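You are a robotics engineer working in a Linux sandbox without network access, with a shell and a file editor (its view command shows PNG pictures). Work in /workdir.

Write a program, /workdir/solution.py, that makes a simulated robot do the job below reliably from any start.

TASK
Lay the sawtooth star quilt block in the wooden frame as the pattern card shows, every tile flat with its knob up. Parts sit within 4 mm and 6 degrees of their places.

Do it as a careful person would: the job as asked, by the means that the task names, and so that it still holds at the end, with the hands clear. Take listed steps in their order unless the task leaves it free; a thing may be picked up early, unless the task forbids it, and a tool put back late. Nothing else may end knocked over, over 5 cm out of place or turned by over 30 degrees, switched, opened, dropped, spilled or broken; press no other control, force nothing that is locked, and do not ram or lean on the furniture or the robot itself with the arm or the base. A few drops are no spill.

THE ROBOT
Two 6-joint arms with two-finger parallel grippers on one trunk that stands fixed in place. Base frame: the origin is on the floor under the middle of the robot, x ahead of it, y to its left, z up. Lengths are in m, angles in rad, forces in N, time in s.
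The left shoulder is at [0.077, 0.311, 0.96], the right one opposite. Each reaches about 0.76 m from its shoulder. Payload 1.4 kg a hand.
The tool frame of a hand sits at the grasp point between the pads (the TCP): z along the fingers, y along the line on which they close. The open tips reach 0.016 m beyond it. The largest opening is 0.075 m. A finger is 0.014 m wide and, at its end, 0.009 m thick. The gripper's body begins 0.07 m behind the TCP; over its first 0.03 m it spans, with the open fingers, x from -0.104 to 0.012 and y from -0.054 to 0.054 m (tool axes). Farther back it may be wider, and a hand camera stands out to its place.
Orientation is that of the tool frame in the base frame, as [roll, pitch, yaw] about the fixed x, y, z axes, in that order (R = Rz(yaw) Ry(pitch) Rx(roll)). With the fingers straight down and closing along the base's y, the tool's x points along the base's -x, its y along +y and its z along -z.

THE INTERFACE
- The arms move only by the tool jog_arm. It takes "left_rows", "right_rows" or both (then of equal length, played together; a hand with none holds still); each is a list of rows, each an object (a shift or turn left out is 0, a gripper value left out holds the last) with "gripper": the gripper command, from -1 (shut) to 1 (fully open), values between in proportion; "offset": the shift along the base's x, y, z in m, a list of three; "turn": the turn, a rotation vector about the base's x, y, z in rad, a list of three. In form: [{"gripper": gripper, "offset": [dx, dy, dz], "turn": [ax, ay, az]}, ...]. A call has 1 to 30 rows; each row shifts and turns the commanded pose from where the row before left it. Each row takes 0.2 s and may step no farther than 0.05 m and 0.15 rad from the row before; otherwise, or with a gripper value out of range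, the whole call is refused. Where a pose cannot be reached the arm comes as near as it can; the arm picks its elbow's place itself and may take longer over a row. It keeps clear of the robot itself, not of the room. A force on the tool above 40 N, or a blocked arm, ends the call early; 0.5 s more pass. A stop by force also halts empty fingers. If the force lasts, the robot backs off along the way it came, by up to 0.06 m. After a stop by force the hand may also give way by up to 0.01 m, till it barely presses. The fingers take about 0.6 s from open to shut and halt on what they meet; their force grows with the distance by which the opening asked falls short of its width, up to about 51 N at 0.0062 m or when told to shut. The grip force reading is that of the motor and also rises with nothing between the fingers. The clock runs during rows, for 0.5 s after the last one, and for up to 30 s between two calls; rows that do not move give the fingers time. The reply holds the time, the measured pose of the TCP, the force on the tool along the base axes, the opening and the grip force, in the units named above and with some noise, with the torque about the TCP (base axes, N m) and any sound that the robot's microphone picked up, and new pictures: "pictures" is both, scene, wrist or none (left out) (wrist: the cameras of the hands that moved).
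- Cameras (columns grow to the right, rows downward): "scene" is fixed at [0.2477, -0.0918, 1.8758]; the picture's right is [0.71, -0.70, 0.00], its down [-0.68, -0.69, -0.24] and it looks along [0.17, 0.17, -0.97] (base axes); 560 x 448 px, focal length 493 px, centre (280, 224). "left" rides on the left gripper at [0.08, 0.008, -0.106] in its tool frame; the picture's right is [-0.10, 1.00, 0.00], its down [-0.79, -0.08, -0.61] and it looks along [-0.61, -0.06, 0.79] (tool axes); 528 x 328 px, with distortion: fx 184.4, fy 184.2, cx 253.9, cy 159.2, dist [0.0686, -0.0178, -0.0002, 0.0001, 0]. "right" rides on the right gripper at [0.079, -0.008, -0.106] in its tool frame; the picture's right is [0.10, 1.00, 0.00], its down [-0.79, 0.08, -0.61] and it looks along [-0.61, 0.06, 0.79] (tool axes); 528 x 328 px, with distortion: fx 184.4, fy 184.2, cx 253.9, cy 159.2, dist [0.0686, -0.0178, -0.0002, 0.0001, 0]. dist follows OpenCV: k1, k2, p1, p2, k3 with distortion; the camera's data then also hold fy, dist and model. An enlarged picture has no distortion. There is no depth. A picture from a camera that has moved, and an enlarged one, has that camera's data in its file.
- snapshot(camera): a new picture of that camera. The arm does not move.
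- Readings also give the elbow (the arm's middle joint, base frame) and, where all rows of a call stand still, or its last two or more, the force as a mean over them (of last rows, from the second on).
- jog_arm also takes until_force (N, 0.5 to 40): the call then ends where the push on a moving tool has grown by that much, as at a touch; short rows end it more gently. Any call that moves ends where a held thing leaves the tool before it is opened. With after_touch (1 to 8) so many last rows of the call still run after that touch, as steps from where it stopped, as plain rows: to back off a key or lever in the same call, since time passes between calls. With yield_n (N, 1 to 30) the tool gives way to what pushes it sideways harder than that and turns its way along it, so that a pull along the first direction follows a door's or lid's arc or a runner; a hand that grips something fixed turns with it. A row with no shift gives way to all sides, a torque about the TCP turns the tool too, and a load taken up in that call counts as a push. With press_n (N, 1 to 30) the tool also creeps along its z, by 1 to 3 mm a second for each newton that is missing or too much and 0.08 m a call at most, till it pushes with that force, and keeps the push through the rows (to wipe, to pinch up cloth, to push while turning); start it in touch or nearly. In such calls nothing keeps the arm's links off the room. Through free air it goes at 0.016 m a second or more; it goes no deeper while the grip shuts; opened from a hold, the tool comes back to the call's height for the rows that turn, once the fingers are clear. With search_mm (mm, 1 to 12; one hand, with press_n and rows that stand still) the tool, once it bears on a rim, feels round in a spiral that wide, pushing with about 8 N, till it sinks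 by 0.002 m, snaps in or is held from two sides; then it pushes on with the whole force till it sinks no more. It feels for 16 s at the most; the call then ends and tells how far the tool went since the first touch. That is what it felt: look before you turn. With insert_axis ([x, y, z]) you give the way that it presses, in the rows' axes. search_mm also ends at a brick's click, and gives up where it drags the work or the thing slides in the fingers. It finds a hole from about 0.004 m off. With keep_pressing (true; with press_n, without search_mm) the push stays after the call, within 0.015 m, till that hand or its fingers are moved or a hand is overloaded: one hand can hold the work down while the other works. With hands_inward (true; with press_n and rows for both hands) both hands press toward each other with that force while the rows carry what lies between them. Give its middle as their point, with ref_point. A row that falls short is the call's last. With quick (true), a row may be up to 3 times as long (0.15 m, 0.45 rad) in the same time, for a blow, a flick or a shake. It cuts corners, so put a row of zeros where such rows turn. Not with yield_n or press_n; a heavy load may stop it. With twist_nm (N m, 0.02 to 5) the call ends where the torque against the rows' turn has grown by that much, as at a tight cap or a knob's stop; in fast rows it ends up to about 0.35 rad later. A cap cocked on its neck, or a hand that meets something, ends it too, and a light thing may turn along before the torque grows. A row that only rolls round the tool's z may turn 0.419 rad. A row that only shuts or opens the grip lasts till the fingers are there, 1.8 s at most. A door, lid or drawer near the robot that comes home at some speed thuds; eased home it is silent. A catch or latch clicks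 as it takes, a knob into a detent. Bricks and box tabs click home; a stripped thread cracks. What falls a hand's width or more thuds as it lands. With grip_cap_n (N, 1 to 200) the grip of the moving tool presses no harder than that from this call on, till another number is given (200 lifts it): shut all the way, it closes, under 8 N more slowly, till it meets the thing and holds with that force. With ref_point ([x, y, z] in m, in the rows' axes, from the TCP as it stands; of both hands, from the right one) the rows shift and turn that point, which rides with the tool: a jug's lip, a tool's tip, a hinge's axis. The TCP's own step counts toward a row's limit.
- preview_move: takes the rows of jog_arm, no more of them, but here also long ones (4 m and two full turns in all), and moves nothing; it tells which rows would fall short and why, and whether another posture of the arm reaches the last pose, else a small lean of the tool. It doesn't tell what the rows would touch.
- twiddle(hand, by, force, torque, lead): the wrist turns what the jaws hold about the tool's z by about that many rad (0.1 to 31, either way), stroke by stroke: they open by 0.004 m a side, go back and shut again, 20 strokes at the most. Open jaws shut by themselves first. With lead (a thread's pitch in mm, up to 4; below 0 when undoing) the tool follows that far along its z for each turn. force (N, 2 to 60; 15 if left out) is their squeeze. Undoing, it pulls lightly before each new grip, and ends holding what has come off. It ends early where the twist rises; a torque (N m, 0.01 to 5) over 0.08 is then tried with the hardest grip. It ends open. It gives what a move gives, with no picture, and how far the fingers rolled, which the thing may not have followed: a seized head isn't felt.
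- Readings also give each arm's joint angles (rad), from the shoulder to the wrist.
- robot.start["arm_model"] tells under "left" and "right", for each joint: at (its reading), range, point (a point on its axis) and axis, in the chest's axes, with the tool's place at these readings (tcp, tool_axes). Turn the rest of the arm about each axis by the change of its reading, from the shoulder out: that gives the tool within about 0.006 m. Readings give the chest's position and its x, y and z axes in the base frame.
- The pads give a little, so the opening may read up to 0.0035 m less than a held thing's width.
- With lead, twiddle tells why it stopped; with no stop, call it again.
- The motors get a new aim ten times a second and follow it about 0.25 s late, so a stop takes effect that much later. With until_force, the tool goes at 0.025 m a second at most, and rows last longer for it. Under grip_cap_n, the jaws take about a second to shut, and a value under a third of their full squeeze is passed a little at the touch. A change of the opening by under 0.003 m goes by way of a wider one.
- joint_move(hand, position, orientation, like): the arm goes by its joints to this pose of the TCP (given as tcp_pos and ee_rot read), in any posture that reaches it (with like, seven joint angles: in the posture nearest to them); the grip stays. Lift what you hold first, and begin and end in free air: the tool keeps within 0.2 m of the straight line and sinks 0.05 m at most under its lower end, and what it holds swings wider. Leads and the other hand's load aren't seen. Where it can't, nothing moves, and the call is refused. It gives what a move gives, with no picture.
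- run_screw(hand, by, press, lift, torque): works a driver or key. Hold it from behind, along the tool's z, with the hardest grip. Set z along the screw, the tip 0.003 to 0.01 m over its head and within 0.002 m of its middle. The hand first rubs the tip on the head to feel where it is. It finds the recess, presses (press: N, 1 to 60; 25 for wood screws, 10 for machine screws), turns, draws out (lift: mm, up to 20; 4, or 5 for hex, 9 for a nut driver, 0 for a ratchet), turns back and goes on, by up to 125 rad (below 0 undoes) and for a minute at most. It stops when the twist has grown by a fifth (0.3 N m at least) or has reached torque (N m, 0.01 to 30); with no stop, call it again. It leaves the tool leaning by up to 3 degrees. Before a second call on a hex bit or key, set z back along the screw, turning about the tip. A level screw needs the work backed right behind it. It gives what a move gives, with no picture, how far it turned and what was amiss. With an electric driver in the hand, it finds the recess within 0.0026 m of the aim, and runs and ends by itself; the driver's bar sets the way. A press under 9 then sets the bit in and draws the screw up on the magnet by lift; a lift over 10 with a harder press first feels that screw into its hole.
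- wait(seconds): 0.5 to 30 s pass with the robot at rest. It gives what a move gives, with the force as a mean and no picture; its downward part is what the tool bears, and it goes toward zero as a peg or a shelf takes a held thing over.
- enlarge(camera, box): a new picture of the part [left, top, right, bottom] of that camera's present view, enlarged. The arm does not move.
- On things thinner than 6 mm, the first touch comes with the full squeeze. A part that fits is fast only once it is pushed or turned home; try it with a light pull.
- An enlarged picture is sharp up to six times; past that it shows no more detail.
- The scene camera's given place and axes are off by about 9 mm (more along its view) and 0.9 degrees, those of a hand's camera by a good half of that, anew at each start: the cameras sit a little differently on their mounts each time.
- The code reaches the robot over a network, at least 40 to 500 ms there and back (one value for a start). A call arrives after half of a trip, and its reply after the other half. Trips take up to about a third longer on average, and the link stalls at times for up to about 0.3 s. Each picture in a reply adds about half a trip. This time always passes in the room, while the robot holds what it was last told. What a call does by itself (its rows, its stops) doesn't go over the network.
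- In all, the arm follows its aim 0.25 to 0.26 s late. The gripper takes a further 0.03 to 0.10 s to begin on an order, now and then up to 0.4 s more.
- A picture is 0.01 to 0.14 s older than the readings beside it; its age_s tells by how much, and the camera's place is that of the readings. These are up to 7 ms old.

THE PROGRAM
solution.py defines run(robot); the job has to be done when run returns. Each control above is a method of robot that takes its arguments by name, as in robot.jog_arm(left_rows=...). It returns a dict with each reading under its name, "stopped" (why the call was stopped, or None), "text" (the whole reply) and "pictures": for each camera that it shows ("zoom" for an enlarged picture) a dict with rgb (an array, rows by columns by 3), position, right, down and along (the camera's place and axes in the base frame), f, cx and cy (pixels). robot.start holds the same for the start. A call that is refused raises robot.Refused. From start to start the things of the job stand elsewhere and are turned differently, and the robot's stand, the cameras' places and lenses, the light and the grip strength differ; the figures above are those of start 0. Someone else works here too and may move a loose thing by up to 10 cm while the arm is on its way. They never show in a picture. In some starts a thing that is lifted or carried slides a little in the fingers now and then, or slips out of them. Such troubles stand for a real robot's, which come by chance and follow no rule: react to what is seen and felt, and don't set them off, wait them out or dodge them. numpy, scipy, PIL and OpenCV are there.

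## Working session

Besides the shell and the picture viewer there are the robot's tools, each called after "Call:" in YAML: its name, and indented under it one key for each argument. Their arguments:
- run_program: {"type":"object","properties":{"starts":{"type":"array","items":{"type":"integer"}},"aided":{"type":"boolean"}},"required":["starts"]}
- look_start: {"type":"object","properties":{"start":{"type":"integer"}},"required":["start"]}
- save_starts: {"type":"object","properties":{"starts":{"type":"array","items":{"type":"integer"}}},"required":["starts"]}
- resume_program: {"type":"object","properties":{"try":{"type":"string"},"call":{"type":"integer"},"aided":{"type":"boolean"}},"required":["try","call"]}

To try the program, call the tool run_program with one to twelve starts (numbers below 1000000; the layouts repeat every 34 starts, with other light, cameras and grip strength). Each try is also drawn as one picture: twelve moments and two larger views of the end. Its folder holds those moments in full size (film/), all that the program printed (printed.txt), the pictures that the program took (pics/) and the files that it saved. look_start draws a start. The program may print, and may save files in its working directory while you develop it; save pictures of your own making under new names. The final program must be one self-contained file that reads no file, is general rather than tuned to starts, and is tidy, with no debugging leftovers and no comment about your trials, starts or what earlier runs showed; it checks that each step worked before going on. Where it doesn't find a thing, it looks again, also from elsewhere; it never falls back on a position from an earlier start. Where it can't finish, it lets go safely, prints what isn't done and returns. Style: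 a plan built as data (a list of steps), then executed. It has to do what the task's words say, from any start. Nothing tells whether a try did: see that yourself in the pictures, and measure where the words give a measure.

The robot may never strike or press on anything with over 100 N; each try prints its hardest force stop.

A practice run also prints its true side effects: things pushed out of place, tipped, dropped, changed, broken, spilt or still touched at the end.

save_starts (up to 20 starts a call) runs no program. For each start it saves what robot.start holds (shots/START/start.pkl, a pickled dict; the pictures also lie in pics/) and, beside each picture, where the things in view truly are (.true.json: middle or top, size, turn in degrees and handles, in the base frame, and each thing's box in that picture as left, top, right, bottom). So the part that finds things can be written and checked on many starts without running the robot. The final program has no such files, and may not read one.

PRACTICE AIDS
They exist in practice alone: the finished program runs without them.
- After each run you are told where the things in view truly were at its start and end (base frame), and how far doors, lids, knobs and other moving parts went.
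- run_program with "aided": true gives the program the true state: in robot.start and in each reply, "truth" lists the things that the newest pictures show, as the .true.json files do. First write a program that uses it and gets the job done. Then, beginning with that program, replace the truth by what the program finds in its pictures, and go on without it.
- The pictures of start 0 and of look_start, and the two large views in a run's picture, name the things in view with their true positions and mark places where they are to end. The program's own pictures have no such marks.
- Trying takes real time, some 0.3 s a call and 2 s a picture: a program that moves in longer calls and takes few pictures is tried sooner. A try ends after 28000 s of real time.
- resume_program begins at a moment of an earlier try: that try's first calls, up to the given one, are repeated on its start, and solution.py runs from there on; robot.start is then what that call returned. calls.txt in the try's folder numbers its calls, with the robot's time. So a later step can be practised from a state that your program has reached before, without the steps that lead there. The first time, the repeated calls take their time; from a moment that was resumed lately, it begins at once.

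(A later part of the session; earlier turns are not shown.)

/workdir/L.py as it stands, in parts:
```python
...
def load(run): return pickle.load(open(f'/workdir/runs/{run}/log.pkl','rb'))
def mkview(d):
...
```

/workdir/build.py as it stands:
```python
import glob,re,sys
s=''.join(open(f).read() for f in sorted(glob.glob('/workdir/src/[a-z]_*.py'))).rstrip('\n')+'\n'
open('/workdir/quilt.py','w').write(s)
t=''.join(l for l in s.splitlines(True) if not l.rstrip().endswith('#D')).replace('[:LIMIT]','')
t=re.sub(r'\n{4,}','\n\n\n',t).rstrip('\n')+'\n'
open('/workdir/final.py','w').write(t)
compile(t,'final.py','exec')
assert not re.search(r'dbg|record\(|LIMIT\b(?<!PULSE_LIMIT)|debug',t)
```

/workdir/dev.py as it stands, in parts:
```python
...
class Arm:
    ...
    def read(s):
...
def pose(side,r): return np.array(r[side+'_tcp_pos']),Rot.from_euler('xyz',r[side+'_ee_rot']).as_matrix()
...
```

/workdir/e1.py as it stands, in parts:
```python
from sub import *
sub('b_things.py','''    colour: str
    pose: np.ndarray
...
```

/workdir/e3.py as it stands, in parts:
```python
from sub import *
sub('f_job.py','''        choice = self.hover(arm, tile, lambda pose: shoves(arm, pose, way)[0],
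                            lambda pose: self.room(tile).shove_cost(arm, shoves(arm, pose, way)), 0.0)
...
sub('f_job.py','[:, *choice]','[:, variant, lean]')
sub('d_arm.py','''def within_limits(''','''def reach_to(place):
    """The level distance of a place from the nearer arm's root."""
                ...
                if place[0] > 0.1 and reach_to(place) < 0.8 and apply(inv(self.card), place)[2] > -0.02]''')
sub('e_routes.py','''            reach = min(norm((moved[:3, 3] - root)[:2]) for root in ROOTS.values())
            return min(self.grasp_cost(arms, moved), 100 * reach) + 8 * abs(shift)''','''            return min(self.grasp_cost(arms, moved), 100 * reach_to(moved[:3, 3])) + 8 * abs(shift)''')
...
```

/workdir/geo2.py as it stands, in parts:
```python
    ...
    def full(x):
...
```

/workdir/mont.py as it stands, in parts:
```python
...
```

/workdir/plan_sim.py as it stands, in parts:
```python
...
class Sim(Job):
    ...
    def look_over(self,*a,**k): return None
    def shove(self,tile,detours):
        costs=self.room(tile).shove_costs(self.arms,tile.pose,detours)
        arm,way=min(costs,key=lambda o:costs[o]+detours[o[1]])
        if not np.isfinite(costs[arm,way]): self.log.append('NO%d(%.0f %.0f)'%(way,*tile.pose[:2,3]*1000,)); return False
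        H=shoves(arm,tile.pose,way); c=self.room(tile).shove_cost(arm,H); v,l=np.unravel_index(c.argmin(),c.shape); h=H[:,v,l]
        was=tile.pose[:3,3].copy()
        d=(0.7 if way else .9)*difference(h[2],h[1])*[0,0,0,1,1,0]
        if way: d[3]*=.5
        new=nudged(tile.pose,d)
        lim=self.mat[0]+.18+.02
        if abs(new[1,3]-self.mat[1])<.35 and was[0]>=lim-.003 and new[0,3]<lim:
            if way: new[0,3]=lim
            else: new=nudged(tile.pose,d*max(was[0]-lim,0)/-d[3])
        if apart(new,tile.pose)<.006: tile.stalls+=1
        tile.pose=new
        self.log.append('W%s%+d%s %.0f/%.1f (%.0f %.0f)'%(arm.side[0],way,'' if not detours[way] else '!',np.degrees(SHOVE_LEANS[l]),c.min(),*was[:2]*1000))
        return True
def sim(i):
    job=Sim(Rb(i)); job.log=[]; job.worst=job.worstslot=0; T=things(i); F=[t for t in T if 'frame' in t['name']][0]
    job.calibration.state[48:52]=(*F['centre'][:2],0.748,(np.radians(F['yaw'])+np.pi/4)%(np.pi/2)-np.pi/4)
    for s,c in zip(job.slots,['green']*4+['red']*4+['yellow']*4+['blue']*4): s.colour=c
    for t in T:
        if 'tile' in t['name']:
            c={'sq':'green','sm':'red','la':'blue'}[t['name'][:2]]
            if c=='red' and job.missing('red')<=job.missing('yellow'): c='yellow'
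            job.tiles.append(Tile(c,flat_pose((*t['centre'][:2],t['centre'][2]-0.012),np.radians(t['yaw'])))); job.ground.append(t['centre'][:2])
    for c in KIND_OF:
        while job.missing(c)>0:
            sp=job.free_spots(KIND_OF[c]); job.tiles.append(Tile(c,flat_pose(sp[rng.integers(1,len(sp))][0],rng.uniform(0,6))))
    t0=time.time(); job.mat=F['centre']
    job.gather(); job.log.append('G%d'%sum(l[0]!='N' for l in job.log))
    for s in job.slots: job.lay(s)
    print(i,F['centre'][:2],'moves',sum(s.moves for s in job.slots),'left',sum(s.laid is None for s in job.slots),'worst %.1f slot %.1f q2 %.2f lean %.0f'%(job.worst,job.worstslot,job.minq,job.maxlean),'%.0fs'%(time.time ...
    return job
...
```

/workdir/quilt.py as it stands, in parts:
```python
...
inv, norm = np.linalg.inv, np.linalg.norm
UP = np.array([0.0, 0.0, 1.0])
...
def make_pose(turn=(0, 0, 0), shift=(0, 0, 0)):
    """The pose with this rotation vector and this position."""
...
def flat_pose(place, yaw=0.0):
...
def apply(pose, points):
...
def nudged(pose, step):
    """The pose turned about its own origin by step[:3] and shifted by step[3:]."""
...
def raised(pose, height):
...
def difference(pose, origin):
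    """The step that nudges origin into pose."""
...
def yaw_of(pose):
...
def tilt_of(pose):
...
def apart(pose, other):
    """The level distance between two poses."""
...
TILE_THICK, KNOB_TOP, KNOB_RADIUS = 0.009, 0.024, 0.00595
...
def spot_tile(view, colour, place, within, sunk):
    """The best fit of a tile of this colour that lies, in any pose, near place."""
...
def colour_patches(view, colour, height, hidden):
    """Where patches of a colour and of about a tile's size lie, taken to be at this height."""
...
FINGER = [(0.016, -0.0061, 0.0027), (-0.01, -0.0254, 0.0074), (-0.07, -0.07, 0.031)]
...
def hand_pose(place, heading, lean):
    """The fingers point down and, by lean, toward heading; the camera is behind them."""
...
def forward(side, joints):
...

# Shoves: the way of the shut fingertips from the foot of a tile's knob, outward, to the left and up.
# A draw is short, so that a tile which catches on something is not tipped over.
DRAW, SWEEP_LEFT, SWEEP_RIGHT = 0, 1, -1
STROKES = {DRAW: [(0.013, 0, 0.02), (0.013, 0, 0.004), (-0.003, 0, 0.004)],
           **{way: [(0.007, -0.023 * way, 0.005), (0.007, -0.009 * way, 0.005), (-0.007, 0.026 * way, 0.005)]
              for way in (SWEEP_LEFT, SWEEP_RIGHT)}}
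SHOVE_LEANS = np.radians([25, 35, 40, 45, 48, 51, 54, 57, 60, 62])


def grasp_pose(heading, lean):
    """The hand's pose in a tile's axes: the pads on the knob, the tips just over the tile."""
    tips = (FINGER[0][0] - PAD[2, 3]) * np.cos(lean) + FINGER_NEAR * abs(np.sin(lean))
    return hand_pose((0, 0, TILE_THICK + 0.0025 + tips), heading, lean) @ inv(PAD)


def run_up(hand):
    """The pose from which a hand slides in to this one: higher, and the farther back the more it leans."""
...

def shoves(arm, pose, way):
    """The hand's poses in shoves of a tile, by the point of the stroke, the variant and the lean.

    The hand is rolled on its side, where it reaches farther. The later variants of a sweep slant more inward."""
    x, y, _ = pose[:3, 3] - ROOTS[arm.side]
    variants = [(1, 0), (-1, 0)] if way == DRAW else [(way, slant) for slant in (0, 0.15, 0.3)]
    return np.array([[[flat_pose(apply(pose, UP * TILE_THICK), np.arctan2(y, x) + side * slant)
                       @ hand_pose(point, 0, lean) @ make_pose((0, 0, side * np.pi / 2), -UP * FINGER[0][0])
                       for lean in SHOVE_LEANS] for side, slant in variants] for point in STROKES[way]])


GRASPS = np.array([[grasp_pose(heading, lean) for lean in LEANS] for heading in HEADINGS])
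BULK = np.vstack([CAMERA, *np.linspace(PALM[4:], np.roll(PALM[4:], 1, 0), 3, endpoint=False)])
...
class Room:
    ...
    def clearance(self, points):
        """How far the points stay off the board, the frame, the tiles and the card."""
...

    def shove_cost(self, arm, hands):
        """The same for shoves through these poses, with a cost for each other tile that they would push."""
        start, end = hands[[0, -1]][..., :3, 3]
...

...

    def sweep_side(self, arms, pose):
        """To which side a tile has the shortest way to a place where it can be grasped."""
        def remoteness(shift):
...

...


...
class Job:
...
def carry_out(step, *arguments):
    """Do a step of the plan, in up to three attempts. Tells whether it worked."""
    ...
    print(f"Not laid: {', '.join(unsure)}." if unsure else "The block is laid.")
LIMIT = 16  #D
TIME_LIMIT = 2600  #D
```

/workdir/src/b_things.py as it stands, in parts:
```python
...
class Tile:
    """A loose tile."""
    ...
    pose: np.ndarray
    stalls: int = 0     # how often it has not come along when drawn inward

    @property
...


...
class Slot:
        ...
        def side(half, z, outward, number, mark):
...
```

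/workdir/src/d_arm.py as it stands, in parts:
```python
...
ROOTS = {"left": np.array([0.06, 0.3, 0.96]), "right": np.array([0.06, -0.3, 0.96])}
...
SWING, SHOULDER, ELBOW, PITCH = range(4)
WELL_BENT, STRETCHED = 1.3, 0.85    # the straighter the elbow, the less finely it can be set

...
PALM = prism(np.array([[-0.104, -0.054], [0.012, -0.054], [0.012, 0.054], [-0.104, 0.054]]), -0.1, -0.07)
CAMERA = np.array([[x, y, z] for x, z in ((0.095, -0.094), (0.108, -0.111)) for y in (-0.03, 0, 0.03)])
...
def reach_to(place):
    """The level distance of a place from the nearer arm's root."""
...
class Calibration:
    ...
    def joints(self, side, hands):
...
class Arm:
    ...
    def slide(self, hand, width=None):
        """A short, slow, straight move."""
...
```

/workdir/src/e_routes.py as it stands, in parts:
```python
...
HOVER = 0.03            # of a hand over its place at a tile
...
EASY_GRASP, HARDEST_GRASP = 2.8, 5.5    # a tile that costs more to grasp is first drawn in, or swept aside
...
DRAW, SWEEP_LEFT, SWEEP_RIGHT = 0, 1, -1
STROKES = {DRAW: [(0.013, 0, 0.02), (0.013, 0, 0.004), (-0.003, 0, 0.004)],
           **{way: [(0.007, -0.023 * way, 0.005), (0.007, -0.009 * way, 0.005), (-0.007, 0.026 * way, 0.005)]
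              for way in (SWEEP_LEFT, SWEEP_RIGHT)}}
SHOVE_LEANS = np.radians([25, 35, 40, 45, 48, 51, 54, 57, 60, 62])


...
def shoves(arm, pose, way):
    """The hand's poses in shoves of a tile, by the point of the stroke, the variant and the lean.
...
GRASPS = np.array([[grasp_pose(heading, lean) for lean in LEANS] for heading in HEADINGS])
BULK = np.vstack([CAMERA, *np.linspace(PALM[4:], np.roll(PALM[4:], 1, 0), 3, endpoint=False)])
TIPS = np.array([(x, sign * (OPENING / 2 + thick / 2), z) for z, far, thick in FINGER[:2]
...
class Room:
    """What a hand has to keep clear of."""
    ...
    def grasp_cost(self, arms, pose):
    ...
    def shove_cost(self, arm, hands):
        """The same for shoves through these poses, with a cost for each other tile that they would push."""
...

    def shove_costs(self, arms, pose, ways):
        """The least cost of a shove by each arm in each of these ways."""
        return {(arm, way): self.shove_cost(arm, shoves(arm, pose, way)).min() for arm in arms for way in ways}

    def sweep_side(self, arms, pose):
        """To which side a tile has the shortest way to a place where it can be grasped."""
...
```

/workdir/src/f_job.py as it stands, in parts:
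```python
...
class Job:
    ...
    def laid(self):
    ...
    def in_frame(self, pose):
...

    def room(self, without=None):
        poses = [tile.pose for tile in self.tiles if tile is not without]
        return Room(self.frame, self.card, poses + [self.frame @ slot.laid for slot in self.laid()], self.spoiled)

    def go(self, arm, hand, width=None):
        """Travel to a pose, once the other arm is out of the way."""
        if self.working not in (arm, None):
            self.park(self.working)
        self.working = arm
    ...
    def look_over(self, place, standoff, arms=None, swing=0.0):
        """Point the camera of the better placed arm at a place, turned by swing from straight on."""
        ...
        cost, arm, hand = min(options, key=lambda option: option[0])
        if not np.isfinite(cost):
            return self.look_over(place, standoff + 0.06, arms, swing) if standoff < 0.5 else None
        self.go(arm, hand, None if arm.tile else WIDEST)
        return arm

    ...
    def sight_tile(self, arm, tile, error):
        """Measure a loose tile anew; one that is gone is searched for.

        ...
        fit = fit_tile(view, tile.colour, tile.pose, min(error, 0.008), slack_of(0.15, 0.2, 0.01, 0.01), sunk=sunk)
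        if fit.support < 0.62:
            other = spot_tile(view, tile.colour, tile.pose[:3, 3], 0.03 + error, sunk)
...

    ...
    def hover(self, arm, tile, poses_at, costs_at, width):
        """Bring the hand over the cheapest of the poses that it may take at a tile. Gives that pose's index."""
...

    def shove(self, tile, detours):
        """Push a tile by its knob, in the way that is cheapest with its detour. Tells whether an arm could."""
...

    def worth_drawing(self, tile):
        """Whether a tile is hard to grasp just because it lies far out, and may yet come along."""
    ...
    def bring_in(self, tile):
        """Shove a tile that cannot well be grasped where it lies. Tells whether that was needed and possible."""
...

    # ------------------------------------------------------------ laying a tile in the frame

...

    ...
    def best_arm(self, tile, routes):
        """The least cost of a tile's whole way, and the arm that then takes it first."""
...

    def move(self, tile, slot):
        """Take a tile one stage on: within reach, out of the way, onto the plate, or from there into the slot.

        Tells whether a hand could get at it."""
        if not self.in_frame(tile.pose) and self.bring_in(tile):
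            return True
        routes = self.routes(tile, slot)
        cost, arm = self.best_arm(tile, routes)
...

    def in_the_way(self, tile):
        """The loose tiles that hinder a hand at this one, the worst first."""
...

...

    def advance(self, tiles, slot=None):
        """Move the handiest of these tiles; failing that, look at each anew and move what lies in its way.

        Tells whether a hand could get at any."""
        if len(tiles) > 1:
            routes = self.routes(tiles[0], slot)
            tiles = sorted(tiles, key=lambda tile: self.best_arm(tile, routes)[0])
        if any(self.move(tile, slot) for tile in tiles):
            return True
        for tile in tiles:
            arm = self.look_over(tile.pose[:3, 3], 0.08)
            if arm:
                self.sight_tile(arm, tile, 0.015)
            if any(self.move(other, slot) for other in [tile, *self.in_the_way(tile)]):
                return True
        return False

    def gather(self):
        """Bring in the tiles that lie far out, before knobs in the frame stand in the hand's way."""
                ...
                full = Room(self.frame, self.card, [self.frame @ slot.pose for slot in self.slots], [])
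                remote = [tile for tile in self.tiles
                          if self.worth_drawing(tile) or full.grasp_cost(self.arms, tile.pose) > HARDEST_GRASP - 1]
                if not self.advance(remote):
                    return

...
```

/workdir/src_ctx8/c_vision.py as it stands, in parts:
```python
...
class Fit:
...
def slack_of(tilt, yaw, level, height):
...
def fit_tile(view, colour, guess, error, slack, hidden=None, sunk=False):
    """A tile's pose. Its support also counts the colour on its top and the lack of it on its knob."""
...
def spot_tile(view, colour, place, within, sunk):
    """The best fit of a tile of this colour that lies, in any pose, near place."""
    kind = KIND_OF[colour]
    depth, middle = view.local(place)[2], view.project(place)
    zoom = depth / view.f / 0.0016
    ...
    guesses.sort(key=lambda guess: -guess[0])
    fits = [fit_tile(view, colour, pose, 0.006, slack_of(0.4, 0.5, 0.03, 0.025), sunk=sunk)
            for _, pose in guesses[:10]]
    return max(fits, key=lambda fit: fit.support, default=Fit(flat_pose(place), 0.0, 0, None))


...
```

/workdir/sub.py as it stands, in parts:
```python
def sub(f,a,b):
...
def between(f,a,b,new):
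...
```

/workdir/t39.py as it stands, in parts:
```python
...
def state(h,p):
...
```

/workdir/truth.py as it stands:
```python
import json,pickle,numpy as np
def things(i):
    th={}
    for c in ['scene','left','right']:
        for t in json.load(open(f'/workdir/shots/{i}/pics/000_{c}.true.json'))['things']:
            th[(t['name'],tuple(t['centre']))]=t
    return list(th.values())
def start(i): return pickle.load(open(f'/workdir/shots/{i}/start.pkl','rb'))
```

View /workdir/v/a.png

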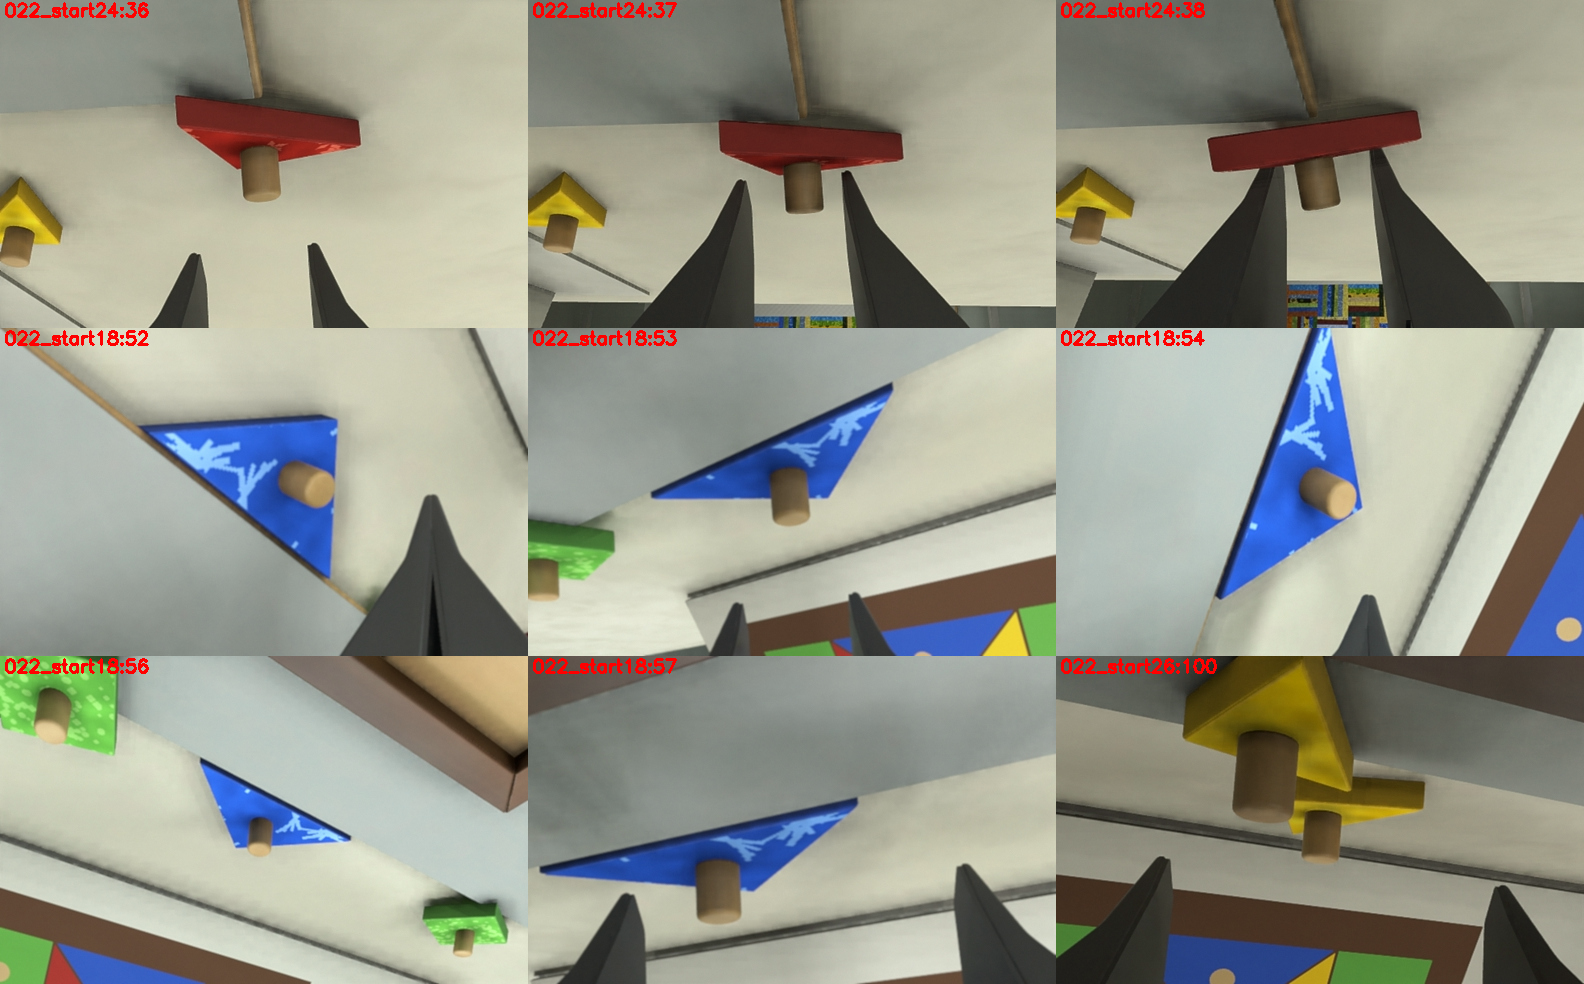

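```bash
cd /workdir && cat > t61.py <<'EOF'
from L import *
import re
Q.dbg=lambda *a:None
log=load('022_start18')
for i in (32,37,42,47,52,53,54,56,57):
    v=mkview(log['views'][i]); o=''
    P=colour_patches(v,'blue',0.745,v.hidden); p=min(P,key=lambda p:norm(p[:2]-[.68,0])) if P else np.array([.68,0,.745])
    for sunk in (False,True):
        f=spot_tile(v,'blue',p-UP*.005,0.03,sunk); o+=' | %.2f %d (%.0f %.0f %.0f) tilt %.0f yaw %.0f'%(f.support,f.samples,*f.pose[:3,3]*1000,np.degrees(tilt_of(f.pose)),np.degrees(yaw_of(f.pose)))
    print(i,o)
log=load('022_start26')
for d in log['views'][95:150]:
    if d['side']=='left': print(d['time'],d['q'],1000*difference(d['hand'],forward('left',d['q'])))
log=load('022_start13')
for d in log['views'][43:46]:
    if d['side']=='left': print(d['time'],d['q'],1000*difference(d['hand'],forward('left',d['q'])))
EOF
OMP_NUM_THREADS=1 python3 t61.py
```

```text
32  | 0.61 167 (704 -14 739) tilt 1 yaw -100 | 0.67 120 (692 -8 742) tilt 0 yaw -98
37  | 0.80 168 (683 -6 743) tilt 1 yaw -96 | 0.77 122 (683 -6 743) tilt 0 yaw -96
42  | 0.46 168 (684 3 733) tilt 1 yaw -89 | 0.75 122 (672 -1 743) tilt 0 yaw -90
47  | 0.43 167 (684 3 733) tilt 1 yaw -89 | 0.79 118 (672 -0 743) tilt 0 yaw -89
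52  | 0.63 158 (672 1 745) tilt 1 yaw -90 | 0.78 124 (672 1 745) tilt 0 yaw -90
53  | 0.47 153 (667 0 744) tilt 15 yaw 146 | 0.80 122 (672 -1 740) tilt 1 yaw -90
54  | 0.35 171 (683 -1 729) tilt 1 yaw -90 | 0.72 120 (671 -0 739) tilt 0 yaw -90
56  | 0.54 169 (706 17 716) tilt 1 yaw -91 | 0.80 123 (672 0 741) tilt 0 yaw -90
57  | 0.47 168 (721 -14 723) tilt 0 yaw -89 | 0.78 122 (674 4 739) tilt 0 yaw -90
304.5 [-0.35  1.05  1.06  0.28  0.01  0.  ] [ -47.55 -108.02   83.65  -10.85   -5.48   19.09]
328.5 [-0.35  1.06  1.05  0.29  0.01  0.01] [ -47.11 -107.83   83.65  -10.85   -5.41   19.09]
493.8 [-0.35  1.07  1.03  0.29  0.01  0.02] [ -47.38 -107.73   83.6   -10.93   -5.41   19.12]
164.1 [-0.3   1.28  0.9   0.09  0.07  1.48] [ -3.83 -56.15 -20.25  -4.39   0.42  12.69]
166.6 [-0.29  1.47  0.6   0.12  0.08  1.5 ] [ -1.77 -56.49 -19.93  -5.12   0.95  13.39]
```

```bash
cd /workdir && cat > e4.py <<'EOF'
from sub import *
sub('b_things.py','''    stalls: int = 0     # how often it has not come along when drawn inward
''','''    caught: bool = False    # whether it has not come along when drawn inward from here
''')
sub('d_arm.py','WELL_BENT, STRETCHED = 1.3, 0.85','WELL_BENT, STRETCHED = 1.3, 1.0')
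sub('e_routes.py','''STROKES = {DRAW: [(0.013, 0, 0.02), (0.013, 0, 0.004), (-0.003, 0, 0.004)],''','''STROKES = {DRAW: [(0.011, 0, 0.02), (0.011, 0, 0.012), (-0.005, 0, 0.012)],''')
sub('e_routes.py','''SHOVE_LEANS = np.radians([25, 35, 40, 45, 48, 51, 54, 57, 60, 62])
''','''DRAW_PRESS = 0.008      # so much lower the fingers aim while they rest on the knob
SHOVE_LEANS = np.radians([25, 35, 40, 45, 48, 51, 54, 57, 60, 62, 64, 66])
''')
sub('e_routes.py','''BULK = np.vstack([CAMERA, *np.linspace(PALM[4:], np.roll(PALM[4:], 1, 0), 3, endpoint=False)])''',
'''FRONT = PALM[4:] * [1, 0.88, 1]      # the palm is narrower while the fingers are not wide open
BULK = np.vstack([CAMERA, *np.linspace(FRONT, np.roll(FRONT, 1, 0), 3, endpoint=False)])''')
sub('c_vision.py','''    fits = [fit_tile(view, colour, pose, 0.006, slack_of(0.4, 0.5, 0.03, 0.025), sunk=sunk)
            for _, pose in guesses[:10]]
    return max(fits, key=lambda fit: fit.support, default=Fit(flat_pose(place), 0.0, 0, None))
''','''    best = Fit(flat_pose(place), 0.0, 0, None)
    for top_only, handicap in [(True, 0)] if sunk else [(False, 0), (True, 0.1)]:
        for _, pose in guesses[:10] if best.support < 0.7 else []:
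            fit = fit_tile(view, colour, pose, 0.006, slack_of(0.4, 0.5, 0.03, 0.025), sunk=top_only)
            fit.support -= handicap
            best = max(best, fit, key=lambda option: option.support)
    return best
''')
sub('c_vision.py','''    """The best fit of a tile of this colour that lies, in any pose, near place."""''','''    """The best fit of a tile of this colour that lies, in any pose, near place.

    One that fits poorly may lie close behind a step, and is then fitted like a sunk one."""''')
sub('f_job.py','        if fit.support < 0.62:','        if fit.support < 0.66:')
sub('f_job.py','''    def room(self, without=None):
        poses = [tile.pose for tile in self.tiles if tile is not without]
        return Room(self.frame, self.card, poses + [self.frame @ slot.laid for slot in self.laid()], self.spoiled)
''','''    def room(self, without=None):
        return self.room_with([tile for tile in self.tiles if tile is not without], self.spoiled)

    def room_with(self, tiles, spoiled=()):
        """The room as it would be with just these loose tiles."""
        poses = [tile.pose for tile in tiles] + [self.frame @ slot.laid for slot in self.laid()]
        return Room(self.frame, self.card, poses, spoiled)
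''')
between('f_job.py','    def shove(self, tile, detours):','    # ------------------------------------------------------------ laying a tile','''    def shove(self, tile, way):
        """Push a tile by its knob. Tells whether an arm could."""
        costs = self.room(tile).shove_costs(self.arms, tile.pose, way)
        arm = min(costs, key=costs.get)
        dbg("shove", tile.colour, 1000 * tile.pose[:3, 3], {}, way, arm.side, costs[arm])  #D
        if not np.isfinite(costs[arm]):
            return False
        variant, lean = self.hover(arm, tile, lambda pose: shoves(arm, pose, way)[0],
                                   lambda pose: self.room(tile).shove_cost(arm, shoves(arm, pose, way)), 0.0)
        before = tile.pose
        start, touch, end = shoves(arm, before, way)[:, variant, lean]
        press = DRAW_PRESS if way == DRAW else 0.0
        for hand in start, raised(touch, -press), raised(end, -press):
            arm.slide(hand)
            dbg("stroke off", 1000 * (inv(flat_pose((0, 0, 0), arm.joints[0]))[:3, :3] @ difference(arm.hand @ make_pose(shift=(0, 0, 0.016)), hand @ make_pose(shift=(0, 0, 0.016)))[3:]), arm.joints[2])  #D
        arm.slide(raised(arm.hand, HOVER))
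        tile.pose = nudged(before, difference(end, touch) * [0, 0, 0, 0.7, 0.7, 0])
        self.sight_tile(arm, tile, 0.015)
        dbg("SHOVED r", way, 1000 * norm((before[:3, 3] - ROOTS[arm.side])[:2]), 1000 * norm((tile.pose[:3, 3] - ROOTS[arm.side])[:2]), 1000 * difference(tile.pose, before))  #D
        stayed = apart(tile.pose, before) < 0.007
        tile.caught = stayed and (way == DRAW or tile.caught)
        if stayed and way != DRAW:
            self.spoiled.append((arm, touch))
        return True

    def best_shove(self, tile):
        """The shove that a tile needs before it can be grasped well, whatever else lies about; or None."""
        room = self.room_with([])
        cost = room.grasp_cost(self.arms, tile.pose)
        if (cost > EASY_GRASP and not tile.caught and reach_to(tile.pose[:3, 3]) > 0.62
                and np.isfinite(min(room.shove_costs(self.arms, tile.pose, DRAW).values()))):
            return DRAW
        return room.sweep_side(self.arms, tile.pose) if cost > HARDEST_GRASP else None

    def in_the_way(self, tile, way):
        """The loose tiles that hinder a grasp or a shove of this one, the worst first."""
        def cost(*tiles):
            room = self.room_with(tiles)
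            if way is None:
                return room.grasp_cost(self.arms, tile.pose)
            return min(room.shove_costs(self.arms, tile.pose, way).values())

        near = [other for other in self.tiles if other is not tile and apart(other.pose, tile.pose) < 0.25]
        if cost(*near) < min(cost() + 1.4, HARDEST_GRASP) or cost(*near) < EASY_GRASP + 1:
            return []
        free, costs = cost(), {other: cost(other) for other in near}
        return sorted((other for other in near if costs[other] > free + 0.5), key=costs.get, reverse=True)

''')
sub('e_routes.py','''    def shove_costs(self, arms, pose, ways):
        """The least cost of a shove by each arm in each of these ways."""
        return {(arm, way): self.shove_cost(arm, shoves(arm, pose, way)).min() for arm in arms for way in ways}
''','''    def shove_costs(self, arms, pose, way):
        """The least cost of such a shove by each arm."""
        return {arm: self.shove_cost(arm, shoves(arm, pose, way)).min() for arm in arms}
''')
sub('f_job.py','''    def move(self, tile, slot):
        """Take a tile one stage on: within reach, out of the way, onto the plate, or from there into the slot.

        Tells whether a hand could get at it."""
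        if not self.in_frame(tile.pose) and self.bring_in(tile):
            return True
''','''    def move(self, tile, slot, depth=2):
        """Take a tile one stage on: within reach, out of the way, onto the plate, or from there into the slot.

        What lies in its way is moved first, to this depth. Tells whether a hand could get at any."""
        way = None if self.in_frame(tile.pose) else self.best_shove(tile)
        if depth and any(self.move(other, slot, depth - 1) for other in self.in_the_way(tile, way)):
            return True
        if way is not None and self.shove(tile, way):
            return True
''')
sub('f_job.py','''        if not np.isfinite(cost):
            return False
        pose, direct''','''        if not np.isfinite(cost):
            return not self.in_frame(tile.pose) and any(self.shove(tile, side) for side in (SWEEP_LEFT, SWEEP_RIGHT))
        pose, direct''')
between('f_job.py','    def in_the_way(self, tile):','    def gather(self):','''    def advance(self, tiles, slot=None):
        """Move the handiest of these tiles; failing that, look at each anew. Tells whether a hand could get at any."""
        if len(tiles) > 1:
            routes = self.routes(tiles[0], slot)
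            tiles = sorted(tiles, key=lambda tile: (self.best_arm(tile, routes)[0], reach_to(tile.pose[:3, 3])))
        if any(self.move(tile, slot) for tile in tiles):
            return True
        for tile in tiles:
            arm = self.look_over(tile.pose[:3, 3], 0.08)
            if arm:
                self.sight_tile(arm, tile, 0.015)
            if self.move(tile, slot):
                return True
        return False

''')
sub('f_job.py','''                remote = [tile for tile in self.tiles
                          if self.worth_drawing(tile) or full.grasp_cost(self.arms, tile.pose) > HARDEST_GRASP - 1]
''','''                remote = [tile for tile in self.tiles if self.best_shove(tile) is not None
                          or full.grasp_cost(self.arms, tile.pose) > EASY_GRASP + 1]
''')
EOF
python3 e4.py && python3 build.py && python3 - <<'EOF'
s=open('/workdir/plan_sim.py').read()
s=s.replace('''    def shove(self,tile,detours):
        costs=self.room(tile).shove_costs(self.arms,tile.pose,detours)
        arm,way=min(costs,key=lambda o:costs[o]+detours[o[1]])
        if not np.isfinite(costs[arm,way]):''','''    def shove(self,tile,way):
        costs=self.room(tile).shove_costs(self.arms,tile.pose,way)
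        arm=min(costs,key=costs.get)
        if not np.isfinite(costs[arm]):''')
s=s.replace("if way: d[3]*=.5","if way: d=d/.7*1.05; rr=lambda p:norm((p-ROOTS[arm.side])[:2]); p=was+d[3:]; d[3:5]-=(rr(p)-rr(was)+.002)*(p-ROOTS[arm.side])[:2]/rr(p)")
s=s.replace("if apart(new,tile.pose)<.006: tile.stalls+=1","tile.caught=apart(new,tile.pose)<.007").replace("'W%s%+d%s %.0f/%.1f (%.0f %.0f)'%(arm.side[0],way,'' if not detours[way] else '!',","'W%s%+d %.0f/%.1f(%.0f %.0f)'%(arm.side[0],way,")
s=s.replace("    for s,c in zip(job.slots","    import os; job.calibration.state[3],job.calibration.state[27]=map(float,os.environ.get('P','0,0').split(','))\n    for s,c in zip(job.slots").replace('[:26]','[:44]')
open('/workdir/plan_sim.py','w').write(s)
EOF
(P=-0.108,0 OMP_NUM_THREADS=1 timeout 550 python3 plan_sim.py 13 26 31 29 0 > o1.txt 2>&1 &  P=-0.06,-0.06 OMP_NUM_THREADS=1 timeout 550 python3 plan_sim.py 23 18 24 1 31 > o2.txt 2>&1; wait); cat o1.txt o2.txt
```

```text
13 [0.52, -0.09] moves 33 left 0 worst 4.8 slot 1.4 q2 1.03 lean 35 12s Wl+0 54/1.9(670 30) Wr+0 51/1.7(657 36) Wl+0 60/4.0(742 141) Wl+0 57/2.9(728 144) Wl+0 57/2.4(720 146) Wl+1 54/2.6(720 146) Wl+0 54/2.3(726 183) Wl+1 51/2.3(720 184) Wl+0 54/2.0(723 222) Wl+1 51/2.0(720 222) Wl+0 54/1.8(721 259) Wl+0 51/1.5(707 260) Wr+0 54/2.3(766 -283) Wr+0 48/2.3(752 -283) Wr+0 51/1.8(737 -284) Wr+0 57/3.7(720 -14) Wr-1 54/4.2(720 -14) Wr+0 57/3.8(732 -49) Wr+0 54/2.7(720 -54) Wr-1 51/3.1(720 -54) Wr+0 51/2.6(730 -90) Wr+0 51/2.1(720 -93) Wr-1 48/2.3(720 -93) Wr+0 51/2.0(728 -130) Wr+0 48/1.7(720 -132) Tr47/4.8*0.57>T1.5 G27 Tl47/2.5*0.73>P1.1 Tl47/2.4*0.83>P1.3 Tr44/2.4*0.71>P0.8
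26 [0.52, -0.09] moves 50 left 1 worst 4.9 slot 1.2 q2 1.10 lean 36 15s Wr+0 48/2.8(739 -425) Wr+0 45/2.1(725 -422) Wr+0 57/2.7(751 -120) Wr+0 51/2.7(737 -124) Wr+0 48/2.0(723 -127) Wr-1 45/2.1(720 -128) Wr+0 48/1.8(726 -165) Tr44/4.9*0.47>T0.9 Wr+0 57/2.9(774 -264) Wr+0 51/3.0(760 -265) Wr+0 45/2.5(745 -265) Wr+0 45/1.9(731 -266) NO-1(735 51) NO1(735 51) G13 Tr44/2.3*0.74>P0.9 Tr47/3.1*0.69>P1.9
31 [0.52, -0.19] moves 34 left 0 worst 4.1 slot 0.4 q2 1.19 lean 30 10s Wr+0 54/2.0(757 -333) Wr+0 48/1.7(743 -332) Wr+0 48/3.4(750 -421) Wr+0 45/2.6(736 -419) Wr+0 45/1.9(722 -416) Wr+0 54/2.2(754 -186) Wr+0 51/1.9(740 -188) Wr+0 45/1.6(726 -191) Tr44/4.1*0.59>T0.9 G9 Tr47/2.7*0.78>P1.0 Tr40/2.1*0.84>P0.7 Tr47/2.7*0.76>P0.9 Tr44/2.5*0.78>P0.8
29 [0.47, -0.04] moves 32 left 0 worst 3.0 slot 0.6 q2 1.21 lean 35 14s Wr+0 48/1.3(670 -38) Tr44/3.0*0.70>T0.8 Wl+0 48/1.6(666 67) Wl+0 66/6.0(771 239) Wl+0 60/3.9(757 240) Wl+0 57/2.8(742 241) Wl+0 54/2.1(728 243) Wl+0 51/1.8(714 244) Wl+0 45/1.8(699 245) G9 Tl47/2.8*0.75>P1.1 Tl44/2.1*0.78>P0.9
0 [0.42, 0.06] moves 32 left 0 worst 3.0 slot 0.3 q2 1.23 lean 25 13s G0 Tr40/3.0*0.68>P0.7
23 [0.52, -0.09] moves 32 left 0 worst 4.1 slot 2.9 q2 0.85 lean 36 11s Wr+0 48/1.6(695 -101) Wr+0 48/1.3(681 -105) Wr+0 51/4.1(747 -211) Wr+0 54/2.7(733 -213) Wr+0 48/1.9(720 -214) Tr47/4.0*0.52>T1.1 Wl+0 57/3.3(700 30) Wl+0 51/2.5(687 36) Wl+0 48/1.9(673 41) Wl+0 60/3.4(754 162) Wl+0 57/2.5(740 165) Wl+0 54/1.9(726 168) Wl+1 57/2.4(720 169) Wl+0 54/1.7(724 204) Tl47/4.1*0.50>T1.2 G15 Tr44/2.2*0.85>P0.9 Tl47/2.1*0.80>P1.3
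18 [0.47, -0.04] moves 32 left 0 worst 4.2 slot 0.6 q2 1.14 lean 32 10s Wl+0 54/2.0(740 310) Wl+0 51/1.6(726 310) Wr+0 54/3.3(693 -15) Wr+0 51/2.5(680 -21) Wr+0 48/1.9(670 -25) Wr-1 45/2.2(670 -25) Wr+0 51/2.1(683 -61) Wr+0 45/1.5(670 -66) Tr44/4.2*0.59>T0.9 G9 Tr44/2.2*0.77>P0.9 Tl47/2.7*0.77>P1.1
24 [0.47, -0.14] moves 32 left 0 worst 2.6 slot 0.4 q2 1.21 lean 31 10s Wr+0 45/1.1(689 -221) Wl+0 51/3.7(711 77) Wl+0 48/2.7(697 82) Wl+0 45/2.0(684 86) G4 Tr44/2.0*0.83>P0.9 Tr40/2.3*0.81>P0.7 Tl47/2.6*0.81>P1.2
1 [0.47, -0.14] moves 32 left 0 worst 3.2 slot 0.4 q2 1.17 lean 31 16s Wr+0 51/2.0(683 -39) Wr+0 48/1.6(670 -44) Wr-1 45/1.8(670 -44) Wr+0 48/1.6(682 -80) Wr+0 45/1.3(670 -84) Tr44/3.2*0.71>T1.1 G6 Tr47/2.7*0.80>P1.1
31 [0.52, -0.19] moves 35 left 0 worst 4.1 slot 0.6 q2 1.17 lean 35 12s Wr+0 48/1.3(651 -20) Wr+0 57/2.8(757 -333) Wr+0 54/2.2(743 -332) Wr+0 48/2.0(728 -332) Wr+0 48/1.8(720 -331) Wr+0 57/2.9(750 -421) Wr+0 54/2.2(736 -419) Wr+0 54/1.7(722 -416) Wr+1 51/1.8(720 -416) Wr+0 51/1.6(723 -378) Tr47/3.9*0.54>T2.4 Wr+0 57/3.1(754 -186) Wr+0 54/2.6(740 -188) Wr+0 48/2.3(726 -191) Wr-1 45/2.3(720 -192) Wr+0 48/1.9(723 -229) Wr-1 45/2.1(720 -229) Wr+0 48/1.8(721 -267) Wr-1 48/2.3(720 -267) Wr+0 48/1.7(720 -302) Tr47/4.1*0.54>T2.4 G24 Tr47/3.4*0.62>P1.0 Tr44/2.6*0.77>P0.9
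```

```bash
cd /workdir && cat > t62.py <<'EOF'
import quilt as Q
from quilt import *
from truth import things,start
np.set_printoptions(precision=2,suppress=True,linewidth=200)
Q.dbg=lambda *a:None
class Rb:
    def __init__(s,i): s.start=start(i)
job=Job(Rb(0)); job.calibration.state[48:52]=(0.52,-0.09,0.748,0); job.calibration.state[3]=-0.108
room=Room(job.frame,None,[],[]); arm=job.arms[0]
p=flat_pose((.735,.051,.74),0.1)
for way in (0,1):
    h=shoves(arm,p,way)[:,0]
    print(way,np.degrees(SHOVE_LEANS)); print(arm.calibration.joints('left',h)[...,2]); print(1000*room.clearance(BULK@np.swapaxes(h[...,:3,:3],-1,-2)+h[...,None,:3,3]).min(-1)); print(arm.calibration.joints('left',h)[1,-1])
EOF
OMP_NUM_THREADS=1 python3 t62.py
```

```text
0 [25. 35. 40. 45. 48. 51. 54. 57. 60. 62. 64. 66.]
[[-0.77 -0.41 -0.25 -0.11 -0.04  0.03  0.09  0.15  0.19  0.22  0.24  0.42]
 [-0.77 -0.41 -0.25 -0.11 -0.04  0.03  0.09  0.14  0.18  0.21  0.23  0.35]
 [-0.62 -0.27 -0.11  0.02  0.09  0.16  0.21  0.45  0.6   0.66  0.71  0.75]]
[[ 63.86  49.19  41.33  33.21  28.23  23.19  18.11  12.99   7.85   4.42   0.99  -2.43]
 [ 55.86  41.19  33.33  25.21  20.23  15.19  10.11   4.99  -0.15  -3.58  -7.01 -10.43]
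 [ 55.86  41.19  33.33  25.21  20.23  15.19  10.11   4.99  -0.15  -3.58  -7.01 -10.43]]
[-0.41  1.7   0.35  0.05  0.05  1.55]
1 [25. 35. 40. 45. 48. 51. 54. 57. 60. 62. 64. 66.]
[[-0.74 -0.39 -0.23 -0.1  -0.02  0.04  0.1   0.15  0.19  0.22  0.24  0.4 ]
 [-0.73 -0.38 -0.22 -0.09 -0.01  0.05  0.11  0.16  0.2   0.22  0.34  0.45]
 [-0.59 -0.24 -0.09  0.04  0.11  0.17  0.23  0.52  0.64  0.69  0.74  0.77]]
[[ 48.86  34.19  26.33  18.21  13.23   8.19   3.11  -2.01  -7.15 -10.58 -14.01 -17.43]
 [ 48.86  34.19  26.33  18.21  13.23   8.19   3.11  -2.01  -7.15 -10.58 -14.01 -17.38]
 [ 48.86  34.19  26.33  18.21  13.23   8.19   3.11  -2.01  -3.76  -3.76  -3.8   -3.88]]
[-0.42  1.67  0.45 -0.02  0.07  1.54]
```

```bash
cd /workdir && cat > e5.py <<'EOF'
from sub import *
between('e_routes.py','# Shoves: the way','def grasp_pose','''# Shoves: the way of the shut fingertips from the foot of a tile's knob, outward, to the left and up.
# A draw is short, so that a tile which catches on something is not tipped over.
DRAW, SWEEP_LEFT, SWEEP_RIGHT = 0, 1, -1
SWEEPS = (SWEEP_LEFT, SWEEP_RIGHT)
STROKES = {DRAW: np.array([(0.011, 0, 0.02), (0.011, 0, 0.012), (-0.005, 0, 0.012)]),
           **{way: np.array([(0.007, -0.023, 0.005), (0.007, -0.009, 0.005), (-0.007, 0.026, 0.005)]) * (1, way, 1)
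              for way in SWEEPS}}
# Their variants: to which side the hand is rolled, how it slants, a shift of the stroke, and a cost.
VARIANTS = {DRAW: [(side, 0, (-short, 0, 0), 500 * short) for short in (0, 0.004) for side in (1, -1)],
            **{way: [(way, 0.3, (0, 0, 0), -0.8), (way, 0.15, (0, 0, 0), -0.4), (way, 0, (0, 0, 0), 0),
                     (way, 0, (-0.003, 0, 0.004), 2)] for way in SWEEPS}}
DRAW_PRESS = 0.008      # so much lower the fingers aim while they rest on the knob
SHOVE_LEANS = np.radians([25, 35, 40, 45, 48, 51, 54, 56, 58, 60, 62, 64, 66])


''')
between('e_routes.py','def shoves(','GRASPS = np.array','''def shoves(arm, pose, way):
    """The hand's poses in shoves of a tile, by the point of the stroke, the variant and the lean.

    The hand is rolled on its side, where it reaches farther."""
    x, y, _ = pose[:3, 3] - ROOTS[arm.side]
    return np.array([[[flat_pose(apply(pose, UP * TILE_THICK), np.arctan2(y, x) + side * slant)
                       @ hand_pose(point + shift, 0, lean) @ make_pose((0, 0, side * np.pi / 2), -UP * FINGER[0][0])
                       for lean in SHOVE_LEANS] for side, slant, shift, _ in VARIANTS[way]] for point in STROKES[way]])


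''')
between('e_routes.py','    def shove_cost(','    def sweep_side','''    def shove_cost(self, arm, pose, way):
        """The same for the shoves of a tile, with a cost for each other tile that they would push."""
        hands = shoves(arm, pose, way)
        start, end = hands[[0, -1]][..., :3, 3]
        pushed = sum(norm(end + 0.3 * (end - start) - other[:3, 3], axis=-1) < 0.04 for other in self.tiles)
        return self.cost(arm, hands).max(0) + 1.5 * pushed + np.array([[extra] for *_, extra in VARIANTS[way]])

    def shove_costs(self, arms, pose, way):
        """The least cost of such a shove by each arm."""
        return {arm: self.shove_cost(arm, pose, way).min() for arm in arms}

''')
sub('f_job.py','self.room(tile).shove_cost(arm, shoves(arm, pose, way))','self.room(tile).shove_cost(arm, pose, way)')
sub('f_job.py','for side in (SWEEP_LEFT, SWEEP_RIGHT))','for side in SWEEPS)')
EOF
python3 e5.py && python3 build.py && sed -i 's/c=self.room(tile).shove_cost(arm,H)/c=self.room(tile).shove_cost(arm,tile.pose,way)/' plan_sim.py && P=-0.108,0 OMP_NUM_THREADS=1 timeout 550 python3 plan_sim.py 26
cp quilt.py solution.py && sed -i 's/^LIMIT = 16/LIMIT = 1/; s/> EASY_GRASP + 1\]/> 2.0]/' solution.py && cat >> solution.py <<'EOF'
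run0=run
def run(robot):
    import os
    if not os.getcwd().endswith('start60'): return run0(robot)
    job=Job(robot)
    for s in [*[(job.park,a) for a in job.arms],*[(job.calibrate,a) for a in job.arms],(job.read_card,),(job.survey,)]: carry_out(*s)
    def test(colour,near,stroke,press):
        tile=min((t for t in job.tiles if t.colour==colour),key=lambda t:norm(t.pose[:2,3]-near))
        STROKES[DRAW]=np.array(stroke); globals()['DRAW_PRESS']=press
        dbg('TEST',stroke)
        carry_out(job.shove,tile,DRAW)
    for colour,near in (('blue',(.651,-.365)),('yellow',(.668,-.155)),('green',(.557,.247))):
        for _ in range(2):
            test(colour,near,[(0.001,0,0.023),(0.001,0,0.016),(-0.015,0,0.016)],0.008)
            test(colour,near,[(0.009,0,0.02),(0.009,0,0.012),(0.009,0.02,0.012)],0.008)
            if colour!='yellow': test(colour,near,[(-0.011,0,0.012),(-0.011,0,0.002),(-0.025,0,0.002)],0.008)
EOF
```

```text
26 [0.52, -0.09] moves 32 left 0 worst 4.9 slot 1.3 q2 1.11 lean 36 16s Wr+0 48/2.8(739 -425) Wr+0 45/2.1(725 -422) Wr+0 56/2.7(751 -120) Wr+0 51/2.3(737 -124) Wr+0 48/2.0(723 -127) Wr-1 45/2.1(720 -128) Wr+0 48/1.8(726 -165) Tr44/4.9*0.47>T0.9 Wr+0 56/2.7(774 -264) Wr+0 54/2.1(760 -265) Wr+0 48/1.8(745 -265) Wr+0 45/1.5(731 -266) Tl47/3.3*0.79>T1.6 Wl+0 66/8.2(735 51) Wl+0 62/4.5(721 56) Wl-1 60/4.9(720 57) Wr+0 58/5.6(720 23) Wl-1 64/7.8(720 23) Wr+0 58/3.9(720 -11) Wr-1 54/4.9(720 -11) Wr+0 56/3.2(732 -46) Wr+0 51/3.0(720 -51) Wr-1 51/3.5(720 -51) Wr+0 54/2.6(730 -87) Wr+0 48/2.3(720 -90) Wr-1 48/2.7(720 -90) Wr+0 48/2.2(728 -127) Wr+0 48/1.9(720 -129) Wr-1 45/2.1(720 -129) Wr+0 48/1.8(726 -166) Tr44/4.7*0.50>T1.6 G32 Tr44/2.3*0.74>P0.9 Tr47/3.1*0.69>P1.3 Tr35/1.8*0.79>P0.7
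Wr+0 48/2.8(739 -425) Wr+0 45/2.1(725 -422) Tr40/1.2>T0.7 Wr+0 56/2.7(751 -120) Wr+0 51/2.3(737 -124) Wr+0 48/2.0(723 -127) Wr-1 45/2.1(720 -128) Wr+0 48/1.8(726 -165) Tr44/4.9*0.47>T0.9 Wr+0 56/2.7(774 -264) Wr+0 54/2.1(760 -265) Wr+0 48/1.8(745 -265) Wr+0 45/1.5(731 -266) Tl47/3.3*0.79>T1.6 Wl+0 66/8.2(735 51) Wl+0 62/4.5(721 56) Wl-1 60/4.9(720 57) Wr+0 58/5.6(720 23) Wl-1 64/7.8(720 23) Wr+0 58/3.9(720 -11) Wr-1 54/4.9(720 -11) Wr+0 56/3.2(732 -46) Wr+0 51/3.0(720 -51) Wr-1 51/3.5(720 -51) Wr+0 54/2.6(730 -87) Wr+0 48/2.3(720 -90) Wr-1 48/2.7(720 -90) Wr+0 48/2.2(728 -127) Wr+0 48/1.9(720 -129) Wr-1 45/2.1(720 -129) Wr+0 48/1.8(726 -166) Tr44/4.7*0.50>T1.6 G32 Tr18/0.1>P0.2 Pr35/0.5>S1.3 | Tr18/0.2>P0.2 Pr18/0.2>S0.2 | Tl40/0.7>P1.4 Pr18/0.2>S0.2 | Tr44/2.3*0.74>P0.9 Pr30/0.4>S0.4 | Tr18/0.2>P0.2 Pr35/0.6>S0.6 | Tr18/0.3>P0.2 Pr18/0.2>S0.2 | Tr24/0.3>P0.3 Pr18/0.2>S0.2 | Tr47/3.1*0.69>P1.3 Pr24/0.4>S0.4 | Tr18/0.2>P0.2 Pr30/0.4>S0.4 | Tr18/0.2>P0.2 Pr30/0.4>S0.6 | Tr18/0.1>P0.2 Pr18/0.2>S0.2 | Tr30/0.4>P0.4 Pr18/0.2>S0.2 | Tr18/0.3>P0.2 Pr35/0.6>S0.6 | Tr35/0.7>P0.6 Pr24/0.3>S0.5 | Tr44/1.0>P1.0 Pr10/0.5>S0.2 | Tr35/1.8*0.79>P0.7 Pr18/0.3>S0.3 |
```

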